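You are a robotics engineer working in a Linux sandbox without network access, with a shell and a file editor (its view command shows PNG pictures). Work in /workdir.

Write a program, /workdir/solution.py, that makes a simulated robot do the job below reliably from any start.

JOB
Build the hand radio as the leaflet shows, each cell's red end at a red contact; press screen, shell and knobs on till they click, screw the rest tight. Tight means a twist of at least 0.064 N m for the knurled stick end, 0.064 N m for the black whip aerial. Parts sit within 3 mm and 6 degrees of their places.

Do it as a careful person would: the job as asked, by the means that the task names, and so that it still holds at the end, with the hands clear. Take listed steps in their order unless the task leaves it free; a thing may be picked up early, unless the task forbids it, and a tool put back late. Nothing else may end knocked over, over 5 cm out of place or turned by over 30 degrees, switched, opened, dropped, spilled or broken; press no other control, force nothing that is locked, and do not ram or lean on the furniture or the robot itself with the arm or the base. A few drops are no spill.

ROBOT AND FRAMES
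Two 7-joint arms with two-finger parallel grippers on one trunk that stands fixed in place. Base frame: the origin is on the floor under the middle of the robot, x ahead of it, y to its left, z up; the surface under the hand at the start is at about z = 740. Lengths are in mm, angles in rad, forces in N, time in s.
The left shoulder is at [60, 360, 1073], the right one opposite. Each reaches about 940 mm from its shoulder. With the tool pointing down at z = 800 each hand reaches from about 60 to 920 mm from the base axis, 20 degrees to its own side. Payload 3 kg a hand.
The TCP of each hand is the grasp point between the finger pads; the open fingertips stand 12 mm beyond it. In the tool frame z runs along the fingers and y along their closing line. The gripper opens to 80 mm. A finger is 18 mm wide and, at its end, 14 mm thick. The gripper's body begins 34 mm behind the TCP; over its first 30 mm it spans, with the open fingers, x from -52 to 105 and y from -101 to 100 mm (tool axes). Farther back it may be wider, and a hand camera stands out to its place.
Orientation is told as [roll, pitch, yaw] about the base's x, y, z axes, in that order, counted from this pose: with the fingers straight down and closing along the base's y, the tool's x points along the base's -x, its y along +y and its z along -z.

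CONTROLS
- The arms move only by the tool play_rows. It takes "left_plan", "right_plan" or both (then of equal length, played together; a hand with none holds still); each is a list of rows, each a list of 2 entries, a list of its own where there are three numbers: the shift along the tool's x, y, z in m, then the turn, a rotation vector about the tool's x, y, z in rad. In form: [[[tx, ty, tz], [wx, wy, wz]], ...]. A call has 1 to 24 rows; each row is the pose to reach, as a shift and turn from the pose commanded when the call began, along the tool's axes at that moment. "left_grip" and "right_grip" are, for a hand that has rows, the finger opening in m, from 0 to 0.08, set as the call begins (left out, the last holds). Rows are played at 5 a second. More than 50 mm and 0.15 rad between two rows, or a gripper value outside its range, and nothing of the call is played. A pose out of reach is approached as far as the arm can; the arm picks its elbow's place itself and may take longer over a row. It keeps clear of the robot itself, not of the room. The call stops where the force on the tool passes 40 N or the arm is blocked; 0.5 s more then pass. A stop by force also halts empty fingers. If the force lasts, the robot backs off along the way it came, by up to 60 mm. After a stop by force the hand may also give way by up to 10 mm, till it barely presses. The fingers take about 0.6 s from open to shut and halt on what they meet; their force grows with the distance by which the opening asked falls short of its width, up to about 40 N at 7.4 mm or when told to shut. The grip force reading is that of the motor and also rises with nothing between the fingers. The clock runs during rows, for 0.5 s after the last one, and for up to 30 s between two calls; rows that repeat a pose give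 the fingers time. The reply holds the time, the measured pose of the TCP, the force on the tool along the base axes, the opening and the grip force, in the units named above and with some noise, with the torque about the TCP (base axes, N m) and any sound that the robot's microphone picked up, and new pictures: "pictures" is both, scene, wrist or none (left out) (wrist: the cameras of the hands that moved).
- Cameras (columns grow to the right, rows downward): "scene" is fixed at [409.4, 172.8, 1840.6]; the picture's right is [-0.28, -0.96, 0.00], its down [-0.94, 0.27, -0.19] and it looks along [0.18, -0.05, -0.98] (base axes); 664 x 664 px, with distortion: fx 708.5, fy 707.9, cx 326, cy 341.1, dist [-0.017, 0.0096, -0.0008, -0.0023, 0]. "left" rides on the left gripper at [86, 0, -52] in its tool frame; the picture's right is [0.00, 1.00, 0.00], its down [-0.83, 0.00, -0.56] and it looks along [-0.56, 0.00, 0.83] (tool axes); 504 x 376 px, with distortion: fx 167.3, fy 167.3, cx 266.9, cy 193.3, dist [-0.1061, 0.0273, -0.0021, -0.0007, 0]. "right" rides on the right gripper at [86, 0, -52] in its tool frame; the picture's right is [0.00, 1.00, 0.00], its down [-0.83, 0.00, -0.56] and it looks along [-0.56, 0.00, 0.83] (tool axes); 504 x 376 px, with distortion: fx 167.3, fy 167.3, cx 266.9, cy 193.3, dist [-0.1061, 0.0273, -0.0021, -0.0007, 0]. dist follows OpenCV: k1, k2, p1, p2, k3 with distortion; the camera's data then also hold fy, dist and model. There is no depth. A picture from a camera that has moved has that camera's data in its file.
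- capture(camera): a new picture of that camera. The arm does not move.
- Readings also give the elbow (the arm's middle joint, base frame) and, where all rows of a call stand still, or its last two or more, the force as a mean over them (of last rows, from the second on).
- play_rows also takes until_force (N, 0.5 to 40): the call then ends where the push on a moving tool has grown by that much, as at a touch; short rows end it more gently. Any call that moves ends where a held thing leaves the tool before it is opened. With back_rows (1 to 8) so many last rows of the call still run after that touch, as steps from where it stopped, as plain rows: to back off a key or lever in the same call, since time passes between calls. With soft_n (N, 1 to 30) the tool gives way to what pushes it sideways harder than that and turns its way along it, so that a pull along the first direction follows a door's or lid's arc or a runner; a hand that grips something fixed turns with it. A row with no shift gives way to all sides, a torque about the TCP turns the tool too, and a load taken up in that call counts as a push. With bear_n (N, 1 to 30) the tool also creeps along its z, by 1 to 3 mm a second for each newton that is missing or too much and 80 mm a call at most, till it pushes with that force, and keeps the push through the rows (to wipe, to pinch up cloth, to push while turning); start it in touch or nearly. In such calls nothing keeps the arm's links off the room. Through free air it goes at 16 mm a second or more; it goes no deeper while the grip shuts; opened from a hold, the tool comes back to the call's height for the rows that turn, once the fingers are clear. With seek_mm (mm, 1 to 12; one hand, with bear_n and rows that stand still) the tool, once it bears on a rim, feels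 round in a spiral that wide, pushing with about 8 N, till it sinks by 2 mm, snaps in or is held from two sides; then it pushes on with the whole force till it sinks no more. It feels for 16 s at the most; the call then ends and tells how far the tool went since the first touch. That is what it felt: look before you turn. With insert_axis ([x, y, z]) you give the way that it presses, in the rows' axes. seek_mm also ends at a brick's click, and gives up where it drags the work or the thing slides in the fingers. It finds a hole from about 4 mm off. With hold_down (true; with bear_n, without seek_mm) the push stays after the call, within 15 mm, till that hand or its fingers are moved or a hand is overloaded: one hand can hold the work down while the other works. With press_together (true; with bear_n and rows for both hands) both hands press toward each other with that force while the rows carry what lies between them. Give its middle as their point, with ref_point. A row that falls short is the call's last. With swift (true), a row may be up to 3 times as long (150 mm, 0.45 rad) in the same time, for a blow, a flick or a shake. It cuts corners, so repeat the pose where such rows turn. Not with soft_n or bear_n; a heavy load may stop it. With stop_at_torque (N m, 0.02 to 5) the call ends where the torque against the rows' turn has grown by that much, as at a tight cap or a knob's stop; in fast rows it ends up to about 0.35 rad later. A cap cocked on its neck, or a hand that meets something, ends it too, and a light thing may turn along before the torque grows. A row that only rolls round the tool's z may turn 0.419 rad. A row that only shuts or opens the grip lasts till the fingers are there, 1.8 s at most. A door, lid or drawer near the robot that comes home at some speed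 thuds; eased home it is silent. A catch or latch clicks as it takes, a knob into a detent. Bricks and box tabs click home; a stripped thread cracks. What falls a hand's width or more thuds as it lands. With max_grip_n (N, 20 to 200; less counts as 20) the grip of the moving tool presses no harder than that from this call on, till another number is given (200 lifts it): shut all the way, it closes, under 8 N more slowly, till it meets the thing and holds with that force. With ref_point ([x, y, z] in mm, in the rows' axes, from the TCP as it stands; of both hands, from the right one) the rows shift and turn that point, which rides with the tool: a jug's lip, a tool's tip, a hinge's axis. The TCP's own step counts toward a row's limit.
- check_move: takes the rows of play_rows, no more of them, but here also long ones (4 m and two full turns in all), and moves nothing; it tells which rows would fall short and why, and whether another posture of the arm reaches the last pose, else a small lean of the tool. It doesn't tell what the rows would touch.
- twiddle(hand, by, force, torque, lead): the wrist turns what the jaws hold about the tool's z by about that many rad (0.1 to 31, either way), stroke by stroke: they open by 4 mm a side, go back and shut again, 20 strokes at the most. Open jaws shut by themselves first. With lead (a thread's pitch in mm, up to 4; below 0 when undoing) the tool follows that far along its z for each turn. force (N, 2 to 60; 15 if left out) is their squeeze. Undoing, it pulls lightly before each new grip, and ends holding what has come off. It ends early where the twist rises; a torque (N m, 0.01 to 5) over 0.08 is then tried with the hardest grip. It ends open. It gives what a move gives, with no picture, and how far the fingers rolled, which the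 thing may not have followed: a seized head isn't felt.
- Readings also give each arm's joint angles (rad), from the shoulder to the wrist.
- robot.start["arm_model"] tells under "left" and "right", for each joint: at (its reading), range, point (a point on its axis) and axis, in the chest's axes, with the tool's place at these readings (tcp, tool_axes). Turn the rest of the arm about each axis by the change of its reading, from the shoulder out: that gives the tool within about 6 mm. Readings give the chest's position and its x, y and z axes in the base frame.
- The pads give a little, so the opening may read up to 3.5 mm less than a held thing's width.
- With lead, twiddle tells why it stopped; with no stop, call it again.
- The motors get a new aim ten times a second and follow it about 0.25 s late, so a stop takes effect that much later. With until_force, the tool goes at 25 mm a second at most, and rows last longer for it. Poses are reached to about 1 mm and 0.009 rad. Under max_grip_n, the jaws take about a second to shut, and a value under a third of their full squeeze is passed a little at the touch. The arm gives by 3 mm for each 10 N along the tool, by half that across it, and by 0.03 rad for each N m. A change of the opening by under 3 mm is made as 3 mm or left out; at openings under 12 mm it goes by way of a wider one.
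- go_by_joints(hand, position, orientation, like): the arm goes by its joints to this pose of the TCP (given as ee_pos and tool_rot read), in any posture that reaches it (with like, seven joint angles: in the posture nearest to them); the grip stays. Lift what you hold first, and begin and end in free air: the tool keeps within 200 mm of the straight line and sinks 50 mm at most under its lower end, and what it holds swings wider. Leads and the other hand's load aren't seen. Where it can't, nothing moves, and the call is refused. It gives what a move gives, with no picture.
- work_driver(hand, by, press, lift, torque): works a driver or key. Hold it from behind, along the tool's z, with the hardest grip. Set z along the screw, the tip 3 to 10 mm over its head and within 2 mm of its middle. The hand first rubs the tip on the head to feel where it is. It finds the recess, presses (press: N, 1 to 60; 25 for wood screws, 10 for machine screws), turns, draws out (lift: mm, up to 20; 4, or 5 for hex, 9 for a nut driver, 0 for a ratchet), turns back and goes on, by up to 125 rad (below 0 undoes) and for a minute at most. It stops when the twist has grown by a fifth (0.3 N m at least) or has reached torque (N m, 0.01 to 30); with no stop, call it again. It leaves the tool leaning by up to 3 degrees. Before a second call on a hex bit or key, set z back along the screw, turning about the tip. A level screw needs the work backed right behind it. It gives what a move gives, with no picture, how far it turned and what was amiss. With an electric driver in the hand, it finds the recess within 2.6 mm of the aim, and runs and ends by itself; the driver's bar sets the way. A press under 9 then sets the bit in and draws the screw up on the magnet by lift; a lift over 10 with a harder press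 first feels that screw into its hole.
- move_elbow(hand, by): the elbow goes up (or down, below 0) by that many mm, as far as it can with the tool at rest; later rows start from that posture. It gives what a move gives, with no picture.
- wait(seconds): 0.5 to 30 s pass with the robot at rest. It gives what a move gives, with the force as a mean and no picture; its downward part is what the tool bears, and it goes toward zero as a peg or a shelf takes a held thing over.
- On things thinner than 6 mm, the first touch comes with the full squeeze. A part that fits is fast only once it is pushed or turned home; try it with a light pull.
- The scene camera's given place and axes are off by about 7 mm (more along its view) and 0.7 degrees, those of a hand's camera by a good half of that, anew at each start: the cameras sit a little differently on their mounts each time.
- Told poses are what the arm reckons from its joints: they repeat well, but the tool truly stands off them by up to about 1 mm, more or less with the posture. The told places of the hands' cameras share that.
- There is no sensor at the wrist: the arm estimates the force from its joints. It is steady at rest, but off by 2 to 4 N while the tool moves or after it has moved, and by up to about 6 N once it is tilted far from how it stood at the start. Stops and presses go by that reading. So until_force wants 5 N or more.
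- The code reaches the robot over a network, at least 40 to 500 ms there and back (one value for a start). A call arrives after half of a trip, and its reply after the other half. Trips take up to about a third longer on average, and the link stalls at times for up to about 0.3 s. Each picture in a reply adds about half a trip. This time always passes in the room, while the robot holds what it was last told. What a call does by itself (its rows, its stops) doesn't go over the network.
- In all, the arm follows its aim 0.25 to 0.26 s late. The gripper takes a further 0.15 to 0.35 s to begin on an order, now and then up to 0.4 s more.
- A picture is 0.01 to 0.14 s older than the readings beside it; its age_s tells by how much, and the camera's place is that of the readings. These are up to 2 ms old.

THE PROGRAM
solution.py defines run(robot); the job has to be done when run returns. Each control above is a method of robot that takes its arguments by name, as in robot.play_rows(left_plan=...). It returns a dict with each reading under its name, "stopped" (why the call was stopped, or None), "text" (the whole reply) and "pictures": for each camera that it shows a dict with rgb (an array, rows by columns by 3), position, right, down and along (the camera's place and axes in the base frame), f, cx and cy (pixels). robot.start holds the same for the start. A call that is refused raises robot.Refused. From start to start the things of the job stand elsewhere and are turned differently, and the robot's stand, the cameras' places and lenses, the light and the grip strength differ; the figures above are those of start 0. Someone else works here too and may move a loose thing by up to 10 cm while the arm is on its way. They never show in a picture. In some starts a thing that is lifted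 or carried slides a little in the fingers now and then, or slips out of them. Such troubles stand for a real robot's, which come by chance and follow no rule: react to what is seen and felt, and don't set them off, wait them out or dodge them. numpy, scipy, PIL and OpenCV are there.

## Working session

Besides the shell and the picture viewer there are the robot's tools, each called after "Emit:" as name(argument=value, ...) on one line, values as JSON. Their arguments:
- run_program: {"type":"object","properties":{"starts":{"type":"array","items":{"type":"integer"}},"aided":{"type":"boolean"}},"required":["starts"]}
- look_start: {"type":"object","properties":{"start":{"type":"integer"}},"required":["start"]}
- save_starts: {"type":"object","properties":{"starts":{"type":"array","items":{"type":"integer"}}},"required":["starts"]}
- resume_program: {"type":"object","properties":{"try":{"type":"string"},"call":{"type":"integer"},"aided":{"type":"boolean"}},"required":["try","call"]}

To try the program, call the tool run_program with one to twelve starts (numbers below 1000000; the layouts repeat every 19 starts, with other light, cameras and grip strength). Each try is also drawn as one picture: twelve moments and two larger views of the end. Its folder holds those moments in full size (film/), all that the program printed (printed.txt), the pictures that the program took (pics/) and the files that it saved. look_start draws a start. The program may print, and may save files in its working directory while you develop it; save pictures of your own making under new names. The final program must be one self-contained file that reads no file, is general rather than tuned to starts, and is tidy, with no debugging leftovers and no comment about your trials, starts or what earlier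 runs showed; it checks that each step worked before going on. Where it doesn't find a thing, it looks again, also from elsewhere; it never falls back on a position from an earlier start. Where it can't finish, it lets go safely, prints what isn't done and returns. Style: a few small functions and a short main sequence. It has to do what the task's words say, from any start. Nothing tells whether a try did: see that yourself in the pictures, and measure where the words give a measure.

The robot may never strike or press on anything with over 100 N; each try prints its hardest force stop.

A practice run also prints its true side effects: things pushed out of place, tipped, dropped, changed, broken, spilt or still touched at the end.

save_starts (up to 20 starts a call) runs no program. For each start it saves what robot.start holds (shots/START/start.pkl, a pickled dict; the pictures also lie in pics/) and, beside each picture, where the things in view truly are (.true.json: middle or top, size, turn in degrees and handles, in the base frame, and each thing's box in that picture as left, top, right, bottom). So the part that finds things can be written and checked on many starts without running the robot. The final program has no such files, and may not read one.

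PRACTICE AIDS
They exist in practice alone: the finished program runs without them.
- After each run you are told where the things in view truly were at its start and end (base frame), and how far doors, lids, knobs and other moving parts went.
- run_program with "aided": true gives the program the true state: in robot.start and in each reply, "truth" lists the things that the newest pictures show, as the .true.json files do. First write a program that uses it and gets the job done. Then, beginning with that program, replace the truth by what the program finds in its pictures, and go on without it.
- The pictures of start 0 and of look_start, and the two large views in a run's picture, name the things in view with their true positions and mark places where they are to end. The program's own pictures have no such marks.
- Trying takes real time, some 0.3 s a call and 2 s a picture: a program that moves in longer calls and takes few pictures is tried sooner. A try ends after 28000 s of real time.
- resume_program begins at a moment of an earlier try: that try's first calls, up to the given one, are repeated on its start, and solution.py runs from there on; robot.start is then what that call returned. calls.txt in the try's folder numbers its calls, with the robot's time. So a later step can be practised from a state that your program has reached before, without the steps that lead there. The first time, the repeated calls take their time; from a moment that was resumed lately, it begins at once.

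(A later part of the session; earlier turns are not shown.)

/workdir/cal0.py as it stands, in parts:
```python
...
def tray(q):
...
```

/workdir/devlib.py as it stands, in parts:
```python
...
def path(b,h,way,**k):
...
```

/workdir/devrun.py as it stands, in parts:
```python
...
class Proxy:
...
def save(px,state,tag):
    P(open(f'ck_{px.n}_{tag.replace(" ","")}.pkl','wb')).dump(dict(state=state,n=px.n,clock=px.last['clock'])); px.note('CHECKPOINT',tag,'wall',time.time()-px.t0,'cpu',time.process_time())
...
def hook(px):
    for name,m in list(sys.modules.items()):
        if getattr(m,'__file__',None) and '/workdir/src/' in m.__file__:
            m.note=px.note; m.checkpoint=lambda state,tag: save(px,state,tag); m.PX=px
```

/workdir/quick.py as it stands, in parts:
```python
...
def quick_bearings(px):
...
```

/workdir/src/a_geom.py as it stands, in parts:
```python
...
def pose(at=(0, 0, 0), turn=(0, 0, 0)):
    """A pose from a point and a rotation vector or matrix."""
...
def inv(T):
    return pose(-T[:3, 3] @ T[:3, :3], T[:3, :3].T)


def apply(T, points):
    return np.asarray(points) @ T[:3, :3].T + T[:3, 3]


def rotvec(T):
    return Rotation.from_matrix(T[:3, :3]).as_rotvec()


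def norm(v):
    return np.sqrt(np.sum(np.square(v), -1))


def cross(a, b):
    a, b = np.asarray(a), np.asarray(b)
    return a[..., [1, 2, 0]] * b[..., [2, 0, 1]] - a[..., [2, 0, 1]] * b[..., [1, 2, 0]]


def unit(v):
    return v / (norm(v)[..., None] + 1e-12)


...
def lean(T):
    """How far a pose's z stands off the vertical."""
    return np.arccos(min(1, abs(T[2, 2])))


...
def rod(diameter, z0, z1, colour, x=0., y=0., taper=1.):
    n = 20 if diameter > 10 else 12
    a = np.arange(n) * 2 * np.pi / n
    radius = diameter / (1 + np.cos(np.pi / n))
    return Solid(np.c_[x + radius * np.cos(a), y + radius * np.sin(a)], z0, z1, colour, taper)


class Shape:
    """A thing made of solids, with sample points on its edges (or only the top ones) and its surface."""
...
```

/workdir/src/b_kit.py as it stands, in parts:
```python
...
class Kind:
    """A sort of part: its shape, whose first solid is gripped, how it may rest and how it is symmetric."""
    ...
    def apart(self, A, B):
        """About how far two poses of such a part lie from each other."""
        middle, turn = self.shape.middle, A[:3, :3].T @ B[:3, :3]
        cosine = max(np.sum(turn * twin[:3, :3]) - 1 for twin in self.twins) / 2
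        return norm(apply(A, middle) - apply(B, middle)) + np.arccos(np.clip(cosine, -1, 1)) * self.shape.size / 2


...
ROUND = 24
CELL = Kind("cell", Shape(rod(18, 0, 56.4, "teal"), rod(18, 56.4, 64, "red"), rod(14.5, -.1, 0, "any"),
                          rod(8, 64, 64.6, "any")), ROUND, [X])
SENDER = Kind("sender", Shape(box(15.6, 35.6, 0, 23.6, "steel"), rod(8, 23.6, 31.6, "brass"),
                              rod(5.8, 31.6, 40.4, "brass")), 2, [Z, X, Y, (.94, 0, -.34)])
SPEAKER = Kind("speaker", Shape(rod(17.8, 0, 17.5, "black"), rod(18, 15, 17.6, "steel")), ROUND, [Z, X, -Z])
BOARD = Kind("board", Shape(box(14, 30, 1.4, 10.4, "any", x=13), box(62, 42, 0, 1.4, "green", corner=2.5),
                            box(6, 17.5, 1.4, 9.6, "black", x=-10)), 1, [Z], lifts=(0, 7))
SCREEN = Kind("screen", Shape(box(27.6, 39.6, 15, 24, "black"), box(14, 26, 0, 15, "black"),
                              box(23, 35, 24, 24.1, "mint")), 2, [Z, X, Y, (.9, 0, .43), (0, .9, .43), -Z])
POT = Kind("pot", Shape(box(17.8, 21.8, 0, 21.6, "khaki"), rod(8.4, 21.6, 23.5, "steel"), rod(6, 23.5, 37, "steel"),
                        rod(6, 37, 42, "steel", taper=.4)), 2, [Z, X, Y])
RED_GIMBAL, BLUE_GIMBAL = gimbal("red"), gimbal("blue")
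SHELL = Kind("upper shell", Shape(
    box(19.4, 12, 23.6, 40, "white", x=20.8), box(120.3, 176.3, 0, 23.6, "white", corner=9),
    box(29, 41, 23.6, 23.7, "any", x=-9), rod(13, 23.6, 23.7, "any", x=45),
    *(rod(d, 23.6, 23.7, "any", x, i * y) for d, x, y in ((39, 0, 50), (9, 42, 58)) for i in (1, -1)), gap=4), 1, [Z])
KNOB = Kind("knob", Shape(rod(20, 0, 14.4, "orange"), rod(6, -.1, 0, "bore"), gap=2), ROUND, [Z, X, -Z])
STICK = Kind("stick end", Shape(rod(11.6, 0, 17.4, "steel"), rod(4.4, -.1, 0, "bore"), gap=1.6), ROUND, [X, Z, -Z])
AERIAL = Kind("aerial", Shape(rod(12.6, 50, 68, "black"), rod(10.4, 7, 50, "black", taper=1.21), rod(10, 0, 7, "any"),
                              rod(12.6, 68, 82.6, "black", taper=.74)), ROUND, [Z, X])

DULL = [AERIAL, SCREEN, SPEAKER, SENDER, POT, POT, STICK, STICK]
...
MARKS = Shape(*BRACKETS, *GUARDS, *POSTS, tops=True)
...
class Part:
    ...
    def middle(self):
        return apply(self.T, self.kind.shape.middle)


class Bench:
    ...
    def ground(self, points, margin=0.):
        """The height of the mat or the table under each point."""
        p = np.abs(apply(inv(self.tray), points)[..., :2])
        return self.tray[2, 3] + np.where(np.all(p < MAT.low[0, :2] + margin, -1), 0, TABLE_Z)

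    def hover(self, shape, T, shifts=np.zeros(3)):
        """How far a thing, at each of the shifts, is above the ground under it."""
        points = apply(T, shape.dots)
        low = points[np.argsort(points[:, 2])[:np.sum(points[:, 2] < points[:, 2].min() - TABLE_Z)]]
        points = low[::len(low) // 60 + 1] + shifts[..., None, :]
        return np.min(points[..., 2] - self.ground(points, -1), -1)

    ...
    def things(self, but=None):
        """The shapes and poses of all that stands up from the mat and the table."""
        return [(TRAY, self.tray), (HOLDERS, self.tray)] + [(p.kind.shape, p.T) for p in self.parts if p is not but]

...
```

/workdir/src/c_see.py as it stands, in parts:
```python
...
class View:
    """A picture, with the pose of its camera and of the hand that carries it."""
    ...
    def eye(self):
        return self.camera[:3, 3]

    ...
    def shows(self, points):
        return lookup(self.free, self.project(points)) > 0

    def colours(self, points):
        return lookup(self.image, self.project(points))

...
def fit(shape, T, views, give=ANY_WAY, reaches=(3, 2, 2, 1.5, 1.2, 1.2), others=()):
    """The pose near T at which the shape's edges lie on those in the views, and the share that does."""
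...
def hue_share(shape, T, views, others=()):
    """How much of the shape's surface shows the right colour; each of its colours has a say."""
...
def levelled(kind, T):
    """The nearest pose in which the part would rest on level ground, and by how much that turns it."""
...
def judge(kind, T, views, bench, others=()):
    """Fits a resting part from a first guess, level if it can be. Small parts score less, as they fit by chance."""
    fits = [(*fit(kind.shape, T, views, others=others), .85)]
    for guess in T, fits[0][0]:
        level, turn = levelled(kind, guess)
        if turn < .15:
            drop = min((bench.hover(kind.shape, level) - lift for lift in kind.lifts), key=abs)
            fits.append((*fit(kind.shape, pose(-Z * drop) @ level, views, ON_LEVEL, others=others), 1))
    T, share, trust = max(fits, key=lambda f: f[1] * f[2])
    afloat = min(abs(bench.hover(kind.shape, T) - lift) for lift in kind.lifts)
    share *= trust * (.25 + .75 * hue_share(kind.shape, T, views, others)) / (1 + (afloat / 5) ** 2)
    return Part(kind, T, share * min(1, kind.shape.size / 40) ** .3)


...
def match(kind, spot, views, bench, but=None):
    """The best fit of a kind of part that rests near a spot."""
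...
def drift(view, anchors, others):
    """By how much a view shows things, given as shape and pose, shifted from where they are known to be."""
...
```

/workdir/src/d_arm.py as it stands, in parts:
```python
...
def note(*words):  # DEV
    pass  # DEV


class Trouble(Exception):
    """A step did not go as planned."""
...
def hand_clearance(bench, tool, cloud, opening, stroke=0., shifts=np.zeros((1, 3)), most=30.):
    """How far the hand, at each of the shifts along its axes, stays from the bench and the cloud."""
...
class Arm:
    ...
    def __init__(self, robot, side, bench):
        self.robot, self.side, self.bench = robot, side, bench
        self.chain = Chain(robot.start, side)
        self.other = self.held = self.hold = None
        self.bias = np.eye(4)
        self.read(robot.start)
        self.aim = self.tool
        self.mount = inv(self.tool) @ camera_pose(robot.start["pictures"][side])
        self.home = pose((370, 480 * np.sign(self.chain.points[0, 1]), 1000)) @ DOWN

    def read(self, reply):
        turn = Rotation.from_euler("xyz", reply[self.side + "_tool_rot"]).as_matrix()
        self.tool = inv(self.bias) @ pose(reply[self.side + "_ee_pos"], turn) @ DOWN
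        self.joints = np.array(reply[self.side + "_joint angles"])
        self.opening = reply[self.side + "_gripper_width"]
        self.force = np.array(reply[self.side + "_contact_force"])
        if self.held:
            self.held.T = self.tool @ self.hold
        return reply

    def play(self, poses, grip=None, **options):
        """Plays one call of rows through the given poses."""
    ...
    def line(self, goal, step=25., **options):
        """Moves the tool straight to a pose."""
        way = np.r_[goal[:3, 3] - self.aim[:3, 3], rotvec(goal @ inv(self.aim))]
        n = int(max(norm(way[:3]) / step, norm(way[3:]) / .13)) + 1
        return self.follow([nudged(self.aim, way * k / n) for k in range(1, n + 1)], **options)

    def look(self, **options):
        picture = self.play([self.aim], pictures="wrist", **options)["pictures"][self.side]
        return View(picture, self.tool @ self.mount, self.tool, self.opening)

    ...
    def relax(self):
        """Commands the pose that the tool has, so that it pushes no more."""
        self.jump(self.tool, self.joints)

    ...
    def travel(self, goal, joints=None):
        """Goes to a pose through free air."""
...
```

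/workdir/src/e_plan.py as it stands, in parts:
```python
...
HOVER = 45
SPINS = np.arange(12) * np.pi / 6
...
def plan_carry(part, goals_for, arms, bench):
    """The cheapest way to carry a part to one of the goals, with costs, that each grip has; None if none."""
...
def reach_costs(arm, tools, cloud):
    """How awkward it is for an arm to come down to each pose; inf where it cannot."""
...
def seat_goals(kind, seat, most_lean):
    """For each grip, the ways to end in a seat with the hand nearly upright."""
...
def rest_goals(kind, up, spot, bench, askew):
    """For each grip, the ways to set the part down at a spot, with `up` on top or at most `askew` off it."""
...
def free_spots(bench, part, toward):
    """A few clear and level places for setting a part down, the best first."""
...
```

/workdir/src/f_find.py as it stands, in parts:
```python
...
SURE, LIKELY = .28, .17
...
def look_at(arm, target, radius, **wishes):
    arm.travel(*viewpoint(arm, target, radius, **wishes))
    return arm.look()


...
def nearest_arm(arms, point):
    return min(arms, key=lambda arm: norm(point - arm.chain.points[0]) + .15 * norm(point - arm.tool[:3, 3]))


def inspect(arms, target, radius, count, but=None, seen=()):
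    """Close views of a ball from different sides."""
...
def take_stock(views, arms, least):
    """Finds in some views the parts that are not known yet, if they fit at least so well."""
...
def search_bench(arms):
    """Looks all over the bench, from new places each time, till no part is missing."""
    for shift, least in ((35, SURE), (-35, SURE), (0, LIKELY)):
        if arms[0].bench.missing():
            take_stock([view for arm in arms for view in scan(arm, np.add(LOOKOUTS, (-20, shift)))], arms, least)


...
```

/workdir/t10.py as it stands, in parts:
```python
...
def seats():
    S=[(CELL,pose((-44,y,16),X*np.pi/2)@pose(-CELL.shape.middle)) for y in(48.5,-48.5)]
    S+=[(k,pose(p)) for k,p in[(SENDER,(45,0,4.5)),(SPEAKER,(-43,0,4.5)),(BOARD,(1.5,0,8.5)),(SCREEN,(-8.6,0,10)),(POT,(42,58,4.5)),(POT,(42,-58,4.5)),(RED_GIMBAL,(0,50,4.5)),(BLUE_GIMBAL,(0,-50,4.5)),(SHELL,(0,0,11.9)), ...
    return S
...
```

```bash
cd /workdir; python - <<'E'
import re
def sub(f,a,b,n=1):
    s=open(f).read(); assert s.count(a)>=1,(f,a); open(f,'w').write(s.replace(a,b,n))
sub('src/b_kit.py','''AERIAL = Kind("aerial", Shape(rod(12.6, 50, 68, "black"), rod(10.4, 7, 50, "black", taper=1.21), rod(10, 0, 7, "any"),
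                              rod(12.6, 68, 82.6, "black", taper=.74)), ROUND, [Z, X])''','''AERIAL = Kind("aerial", Shape(
    rod(12.4, 46, 60, "black"), rod(12.4, 13, 46, "black"), rod(10.4, 0, 13, "any"),
    rod(12.4, 60, 77.5, "black", taper=.83), rod(10.3, 77.5, 81, "black", taper=.73)), ROUND, [Z, X])''')
sub('src/c_see.py','''    fits = [(*fit(kind.shape, T, views, others=others), .85)]
    for guess in T, fits[0][0]:
''','''    free, share = fit(kind.shape, T, views, others=others)
    fits = [(free, share, .85)] * int(levelled(kind, free)[1] * kind.shape.size > 3)
    for guess in T, free:
''')
sub('src/c_see.py','''        if turn < .15:
''','''        if turn < .15 or turn * kind.shape.size <= 3:
''')
sub('src/d_arm.py','''        self.other = self.held = self.hold = None
        self.bias = np.eye(4)
''','''        self.other = self.held = self.hold = self.width = None
        self.bias, self.clicks = np.eye(4), 0
''')
sub('src/d_arm.py','''        if self.held:
            self.held.T = self.tool @ self.hold
        return reply
''','''        self.clicks += any(word in str(reply.get("heard")) for word in ("snap", "click"))
        note("HEARD", reply.get("heard"), [k for k in reply if "hear" in k or "sound" in k]) if "heard" in reply.get("text", "") else 0  # DEV
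        if self.held:
            self.held.T = self.tool @ self.hold
        return reply
''')
E
cat > src/g_job.py <<'E'
from f_find import *  # DEV


# ---------------------------------------------------------------- taking and putting down

def checkpoint(state, tag):  # DEV
    pass  # DEV


def state(arm, home, tag, reply):  # DEV
    note(tag, (arm.tool - home)[:3, 3], arm.force, "w", arm.opening, str(reply["stopped"])[:90].split("hand): ")[-1][:45], [w for w in reply["text"].split("\n") if not w.startswith(("left", "right", "ch", "cl", "stopped"))])  # DEV


def neighbours(bench, part, point):
    return [(shape, T) for shape, T in bench.things(part) if norm(apply(T, shape.middle) - point) < 70 + shape.size / 2]


def hollowness(part, views, end):
    """For each view that faces one end (1 or -1) of a round part: how much darker than its rim the middle shows."""
    shape = part.kind.shape
    centre, normal = apply(part.T, Z * shape.middle[2] * (1 + end)), part.T[:3, 2] * end
    ring = np.c_[np.cos(SPINS), np.sin(SPINS), 0 * SPINS] @ part.T[:3, :3].T
    shades = [[np.log(view.colours(centre + ring * r).mean(1) + 10) for r in (.8, shape.corners[:, 0].max() * .72)]
              for view in views if unit(view.eye - centre) @ normal > .45 and view.shows(centre)]
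    return [np.median(rim) - np.mean(middle) for middle, rim in shades]


def find_bore(part, views, arms):
    """Turns a knob's or stick end's pose over if its bore is at the other end."""
    for end in (1, -1):
        if part.T[2, 2] * end > -.3 and not hollowness(part, views, end):
            ray = unit(-part.T[:3, 2] * end - .6 * Z)
            views = views + [look_at(nearest_arm(arms, part.middle), part.middle, 16, near=80, but=part, along=ray)]
    bench = arms[0].bench
    part.T = judge(part.kind, part.T, views, bench, neighbours(bench, part, part.middle)).T
    top, foot = (np.mean(hollowness(part, views, end) or .3) for end in (1, -1))
    note("bore", part.kind.name, lean(part.T), *(np.array(hollowness(part, views, end)) for end in (1, -1)))  # DEV
    if top > foot:
        part.T = part.T @ pose(2 * part.kind.shape.middle * Z, X * np.pi)


def locate(part, arms):
    """Measures a loose part from close by."""
    bench, kind = arms[0].bench, part.kind
    views = inspect(arms, part.middle, kind.shape.size / 2 + 6, 2, but=part)
    found = judge(kind, part.T, views, bench, neighbours(bench, part, part.middle))
    if found.score < 1.3 * SURE:
        found = max(found, match(kind, part.middle, views, bench, part), key=lambda p: p.score)
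    note("locate", kind.name, found.score, found.middle, kind.apart(found.T, part.T), lean(found.T))  # DEV
    if found.score < LIKELY:
        seek_again(part, arms, views)
        raise Trouble(f"the {kind.name} was not where it had been")
    part.T = found.T
    if kind in (STICK, KNOB):
        find_bore(part, views, arms)


def seek_again(part, arms, views=()):
    """Forgets where a part was and looks for it, first near that place."""
    bench = arms[0].bench
    bench.parts.remove(part)
    spot = np.r_[part.middle[:2], bench.ground(part.middle)]
    take_stock([*views, *inspect(arms, spot, 110, 2)], arms, SURE)
    search_bench(arms)


def settle(arm, goal):
    """Goes the last bit to a pose, and makes up for what the arm stops short."""
    arm.line(goal)
    arm.line(goal @ inv(arm.tool) @ arm.aim)


def in_hand(arm, view):
    """Where in the hand a view shows the held part, and the share of its edges that fit there."""
    view = View(view.picture, arm.mount, np.eye(4), arm.opening)
    return fit(arm.held.kind.shape, arm.hold, [view], np.array([1.5, .5, 3, .02, .06, .02]))


def pick_up(part, plan):
    """Grips a part as planned and lifts it."""
    arm, bench = plan.arm, plan.arm.bench
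    cloud, goal = bench.cloud(part), part.T @ inv(plan.hold)
    note("plan", part.kind.name, arm.side, plan.cost, inv(plan.hold)[:3, 3], lean(goal), lean(plan.goal @ inv(plan.hold)), lean(plan.goal))  # DEV
    stroke = next((s for s in (22, 16, 11, 8) if hand_clearance(bench, goal, cloud, plan.width, s)[0] > 1.5), 6)
    arm.travel(pose(Z * HOVER) @ goal)
    view = arm.look(grip=plan.width + stroke)
    shift, share = drift(view, [(part.kind.shape, part.T)], neighbours(bench, part, part.middle))
    note("pick", part.kind.name, arm.side, "stroke", stroke, "drift", shift, share)  # DEV
    if share < .25:
        raise Trouble(f"the {part.kind.name} is not under the hand")
    part.T, goal = pose(shift) @ part.T, pose(shift) @ goal
    arm.line(goal, until_force=8)
    note("at grip", (inv(goal) @ arm.tool)[:3, 3], rotvec(inv(goal) @ arm.tool) * 1000)  # DEV
    if arm.tool[2, 3] > goal[2, 3] + 2.5:
        raise Trouble(f"the fingers met something beside the {part.kind.name}")
    hold = pose((inv(arm.tool) @ part.T - plan.hold)[:3, 3] * [1, 0, 1]) @ plan.hold
    view = arm.look(grip=0, max_grip_n=45)
    if not -3.5 < arm.opening - plan.width < 1.5:
        arm.play([arm.aim], grip=plan.width + stroke)
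        raise Trouble(f"the fingers did not shut on the {part.kind.name} as they should")
    arm.held, arm.hold, arm.width = part, hold, arm.opening
    arm.first_seen = in_hand(arm, view)
    note("gripped", arm.opening, "of", plan.width, apply(arm.first_seen[0], part.kind.shape.middle) - apply(hold, part.kind.shape.middle), arm.first_seen[1])  # DEV
    if arm.line(pose(Z * HOVER) @ arm.aim)["stopped"]:
        raise Trouble(f"the {part.kind.name} did not come up with the hand")


def check_hold(arm, view):
    """Makes sure that the held part still sits in the fingers as it was gripped."""
    (before, fitted), (now, share), kind = arm.first_seen, in_hand(arm, view), arm.held.kind
    ray = unit(apply(before, kind.shape.middle) - arm.mount[:3, 3])
    moved = apply(now, kind.shape.middle) - apply(before, kind.shape.middle)
    note("hold", arm.opening - arm.width, moved, norm(cross(moved, ray)), (rotvec(now @ inv(before)) * 1000).round(), share, "of", fitted)  # DEV
    if (abs(arm.opening - arm.width) > 1.5 or share < .55 * fitted or norm(cross(moved, ray)) > 1.3
            or abs(rotvec(now @ inv(before))[1]) > .07):
        raise Trouble(f"the {kind.name} has slid in the fingers")


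def let_go(arm, stroke):
    """Opens the fingers a little and lifts the hand clear."""
    arm.held = None
    arm.play([arm.aim], grip=arm.width + stroke)
    arm.relax()
    arm.line(pose(Z * HOVER) @ arm.aim)


def set_down(arm, goal, slack=0.):
    """Sets the held part down on the mat or the table; it may hang lower than thought by the slack."""
    part, home = arm.held, goal @ inv(arm.hold)
    arm.travel(pose(Z * HOVER) @ home)
    if not slack:
        check_hold(arm, arm.look())
    arm.line(pose(Z * (5 + slack)) @ home)
    state(arm, home, "set", arm.line(pose(-Z * (1 + slack)) @ home, step=2, until_force=5))
    let_go(arm, 10)
    part.T = levelled(part.kind, part.T)[0]
    part.T[2, 3] -= arm.bench.hover(part.kind.shape, part.T)


def plan_rest(part, arms):
    """A plan to set a part down where it is easier to take: upright if that can be, else on its side or as it lies."""
    bench, kind = arms[0].bench, part.kind
    ups = [(Z, .27 * (lean(part.T) > .6)), (part.T[2, :3], 0)]
    if kind is CELL:
        ups = [(unit(part.T[2, :3] * [1, 1, 0]), .27 * (lean(part.T) < .6))]
    for (up, askew), spot in itertools.product(ups, free_spots(bench, part, np.array([480, 0, 0]))):
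        plan = plan_carry(part, rest_goals(kind, up, spot, bench, askew), arms, bench)
        if plan:
            return plan
    raise Trouble(f"there is no way to take the {kind.name}")


def put_aside(arm):
    """Sets the held part down on a free spot, tilted as it is."""
    part, bench = arm.held, arm.bench
    for spot, spin in itertools.product(free_spots(bench, part, part.middle), sorted(SPINS - np.pi, key=abs)):
        goal = pose(spot, Z * spin) @ pose(-part.middle) @ part.T
        goal = pose(-Z * bench.hover(part.kind.shape, goal)) @ goal
        tool, cloud = goal @ inv(arm.hold), bench.cloud(part)
        if reach_costs(arm, [tool], cloud)[0] < 1 and hand_clearance(bench, pose(Z * 20) @ tool, cloud, arm.width, 10) > 0:
            return set_down(arm, goal, slack=14)
    raise Trouble(f"there is no place for the {part.kind.name}")


def recover(arms):
    """After trouble: lifts the hands clear, puts down what they hold, and looks for what they have lost."""
    for arm in arms:
        arm.relax()
        rise = arm.bench.tray[2, 3] + 95 - arm.tool[2, 3]
        stuck = rise > 0 and arm.line(pose(Z * max(rise, 20)) @ arm.aim, until_force=15)["stopped"]
        if arm.held and arm.opening < 3:
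            part, arm.held = arm.held, None
            arm.play([arm.aim], grip=40)
            seek_again(part, arms)
        elif arm.held and stuck:
            let_go(arm, 5)
        elif arm.held:
            put_aside(arm)


# ---------------------------------------------------------------- building

class Seat:
    """A part's place in the radio, how far above it the way in begins, and the push that takes the part home."""

    def __init__(self, kind, at, depth, push, turn=(0, 0, 0)):
        self.kind, self.T, self.depth, self.push, self.part = kind, pose(at, turn), depth, push, None


CLICKED, SCREWED = (SCREEN, SHELL, KNOB), (STICK, AERIAL)


def radio_seats():
    """The seats in the order of the leaflet."""
    return [*(Seat(CELL, (-44, y + 32.3, 16.5), 14, 15, X * np.pi / 2) for y in (48.5, -48.5)),
            Seat(SENDER, (45, 0, 4.7), 8, 8), Seat(SPEAKER, (-43, 0, 4.7), 6.5, 8), Seat(BOARD, (1.5, 0, 9), 8, 8),
            Seat(SCREEN, (-8.6, 0, 10.6), 10, 25), *(Seat(POT, (42, y, 4.7), 7.5, 8) for y in (58, -58)),
            Seat(RED_GIMBAL, (0, 50, 5), 8.5, 8), Seat(BLUE_GIMBAL, (0, -50, 5), 8.5, 8),
            Seat(SHELL, (0, 0, 11.9), 25, 30), *(Seat(KNOB, (42, y, 36), 12, 25) for y in (58, -58)),
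            *(Seat(STICK, (0, y, 43), 10, 5) for y in (50, -50)), Seat(AERIAL, (45, 0, 37), 10, 5)]


def radio_drift(view, bench, others=()):
    """By how much a view shows the radio shifted from where it is known to be."""
    seated = [(p.kind.shape, p.T) for p in bench.parts if p.seated]
    if any(shape is SHELL.shape for shape, _ in seated):
        return drift(view, seated, list(others))
    return drift(view, [(MARKS, bench.tray)], seated + list(others))


def aim_at(arm, goal):
    """Hovers over a goal; gives the tool's pose with the held part there, as seen from above it."""
    arm.travel(pose(Z * HOVER) @ goal @ inv(arm.hold))
    view = arm.look()
    check_hold(arm, view)
    shift, share = radio_drift(view, arm.bench, [(arm.held.kind.shape, arm.held.T)])
    note("aim", shift, share)  # DEV
    return pose(shift) @ goal @ inv(arm.hold)


def insert(arm, seat, home):
    """Lowers the held part into its seat, feels for the seat if it meets a rim, and pushes the part home."""
    clicks, sunk = arm.clicks, 4.5 if seat.kind in SCREWED else 2.6
    settle(arm, pose(Z * (seat.depth + 3)) @ home)
    state(arm, home, "down", arm.line(pose(-Z * (seat.depth + 6)) @ arm.aim, step=2, until_force=6))
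    for width in (3, 5):
        if arm.tool[2, 3] - home[2, 3] > sunk:
            state(arm, home, "seek", arm.play([arm.aim], bear_n=max(seat.push, 8), seek_mm=width))
            arm.relax()
    if arm.tool[2, 3] - home[2, 3] > sunk:
        raise Trouble(f"the {seat.kind.name} did not go in")
    state(arm, home, "push", arm.play([arm.aim] * 6, bear_n=seat.push))
    if seat.kind in CLICKED and arm.clicks == clicks:
        state(arm, home, "push", arm.play([arm.aim] * 15, bear_n=30))
        if arm.clicks == clicks:
            raise Trouble(f"the {seat.kind.name} did not click")
    check_hold(arm, arm.look())


def screw(arm, home):
    """Turns what the hand has set on a thread till it is tight."""
    name, arm.held = arm.held.kind.name, None
    arm.relax()
    for _ in range(6):
        reply = arm.read(arm.robot.twiddle(hand=arm.side, by=12, lead=.7, torque=.09))
        state(arm, home, "twiddle", reply)  # DEV
        if reply["stopped"]:
            break
    arm.relax()
    if "torque asked" not in str(reply["stopped"]):
        raise Trouble(f"the {name} did not get tight")


def check_seated(part, goal, view, bench):
    """Makes sure from a view that a part sits at its goal."""
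    shape, others = part.kind.shape, neighbours(bench, part, goal[:3, 3])
    goal = pose(radio_drift(view, bench, [(shape, goal)])[0]) @ goal
    T, share = fit(shape, goal, [view], np.array([1, 1, 3, .05, .05, .05]), others=others)
    note("seated", part.kind.name, apply(T, shape.middle) - apply(goal, shape.middle), (rotvec(T @ inv(goal)) * 1000).round(), share, hue_share(shape, T, [view], others))  # DEV


def plan_fit(part, goal, arms):
    """A plan to carry a part to its goal; one that lies badly for that is first set down another way."""
    for _ in range(4):
        locate(part, arms)
        most_lean = .02 if part.kind in (KNOB, *SCREWED) else .2
        plan = plan_carry(part, seat_goals(part.kind, goal, most_lean), arms, arms[0].bench)
        if plan:
            return plan
        plan = plan_rest(part, arms)
        pick_up(part, plan)
        set_down(plan.arm, plan.goal)
    raise Trouble(f"the {part.kind.name} could not be set the right way up")


def fit_part(seat, arms):
    """Brings the nearest part of its kind to a seat and makes it fast."""
    bench = arms[0].bench
    loose = [part for part in bench.parts if part.kind is seat.kind and not part.seated]
    if not loose:
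        search_bench(arms)
        raise Trouble(f"the {seat.kind.name} had to be sought")
    goal = bench.tray @ seat.T
    part = min(loose, key=lambda part: norm(part.middle - goal[:3, 3]))
    plan = plan_fit(part, goal, arms)
    pick_up(part, plan)
    home = aim_at(plan.arm, plan.goal)
    checkpoint((arms, SEATS, plan.arm, seat, home, plan.width), "hover" + seat.kind.name)  # DEV
    insert(plan.arm, seat, home)
    if seat.kind in SCREWED:
        screw(plan.arm, home)
    let_go(plan.arm, 6)
    part.T = goal
    check_seated(part, goal, plan.arm.look(), bench)
    part.seated, seat.part = True, part


def fill(seat, arms):
    """Fits a seat's part, with new tries after trouble."""
    for _ in range(6):
        try:
            if seat.troubled:
                recover(arms)
            return fit_part(seat, arms)
        except (Trouble, arms[0].robot.Refused) as trouble:
            print("Trying again:", trouble)
            note("TROUBLE", trouble)  # DEV
            seat.troubled = True
    raise Trouble(f"the {seat.kind.name} could not be fitted")
E
sed -i 's/self.kind, self.T, self.depth, self.push, self.part = kind, pose(at, turn), depth, push, None/self.kind, self.T, self.depth, self.push = kind, pose(at, turn), depth, push\n        self.part, self.troubled = None, False/' src/g_job.py
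cat > solution.py <<'E'
import sys,traceback
def run(robot):
    sys.path[:0]=['/workdir','/workdir/src']
    import devrun, g_job as m, quick
    px=devrun.Proxy(robot); devrun.hook(px)
    todo={0:[8,13],2:[9,14],4:[8,13],6:[9,14],16:[8,13],3:[2,15],7:[2,15],8:[6,11],15:[6,11],13:[6,11],9:[2,15],11:[6,10,11]}[quick.START%19]
    try:
        arms=quick.quick_bearings(px); m.SEATS=seats=m.radio_seats()
        for i in todo:
            m.fill(seats[i],arms); devrun.save(px,(arms,seats),'done'+seats[i].kind.name)
    except Exception: px.note(traceback.format_exc())
E
sed -i 's/for _ in range(6):\n        try/XX/' src/g_job.py; python - <<'E'
s=open('/workdir/src/g_job.py').read()
s=s.replace('''    for _ in range(6):
        try:''','''    for _ in range(TRIES):
        try:''').replace('CLICKED, SCREWED =','TRIES = 2\nCLICKED, SCREWED =')
open('/workdir/src/g_job.py','w').write(s)
E
python -c "
import sys; sys.path[:0]=['/workdir/src']
import g_job"; python -m pyflakes src/g_job.py 2>&1 | grep -v "may be undefined" | head
```

```text
python3.13: No module named pyflakes
```

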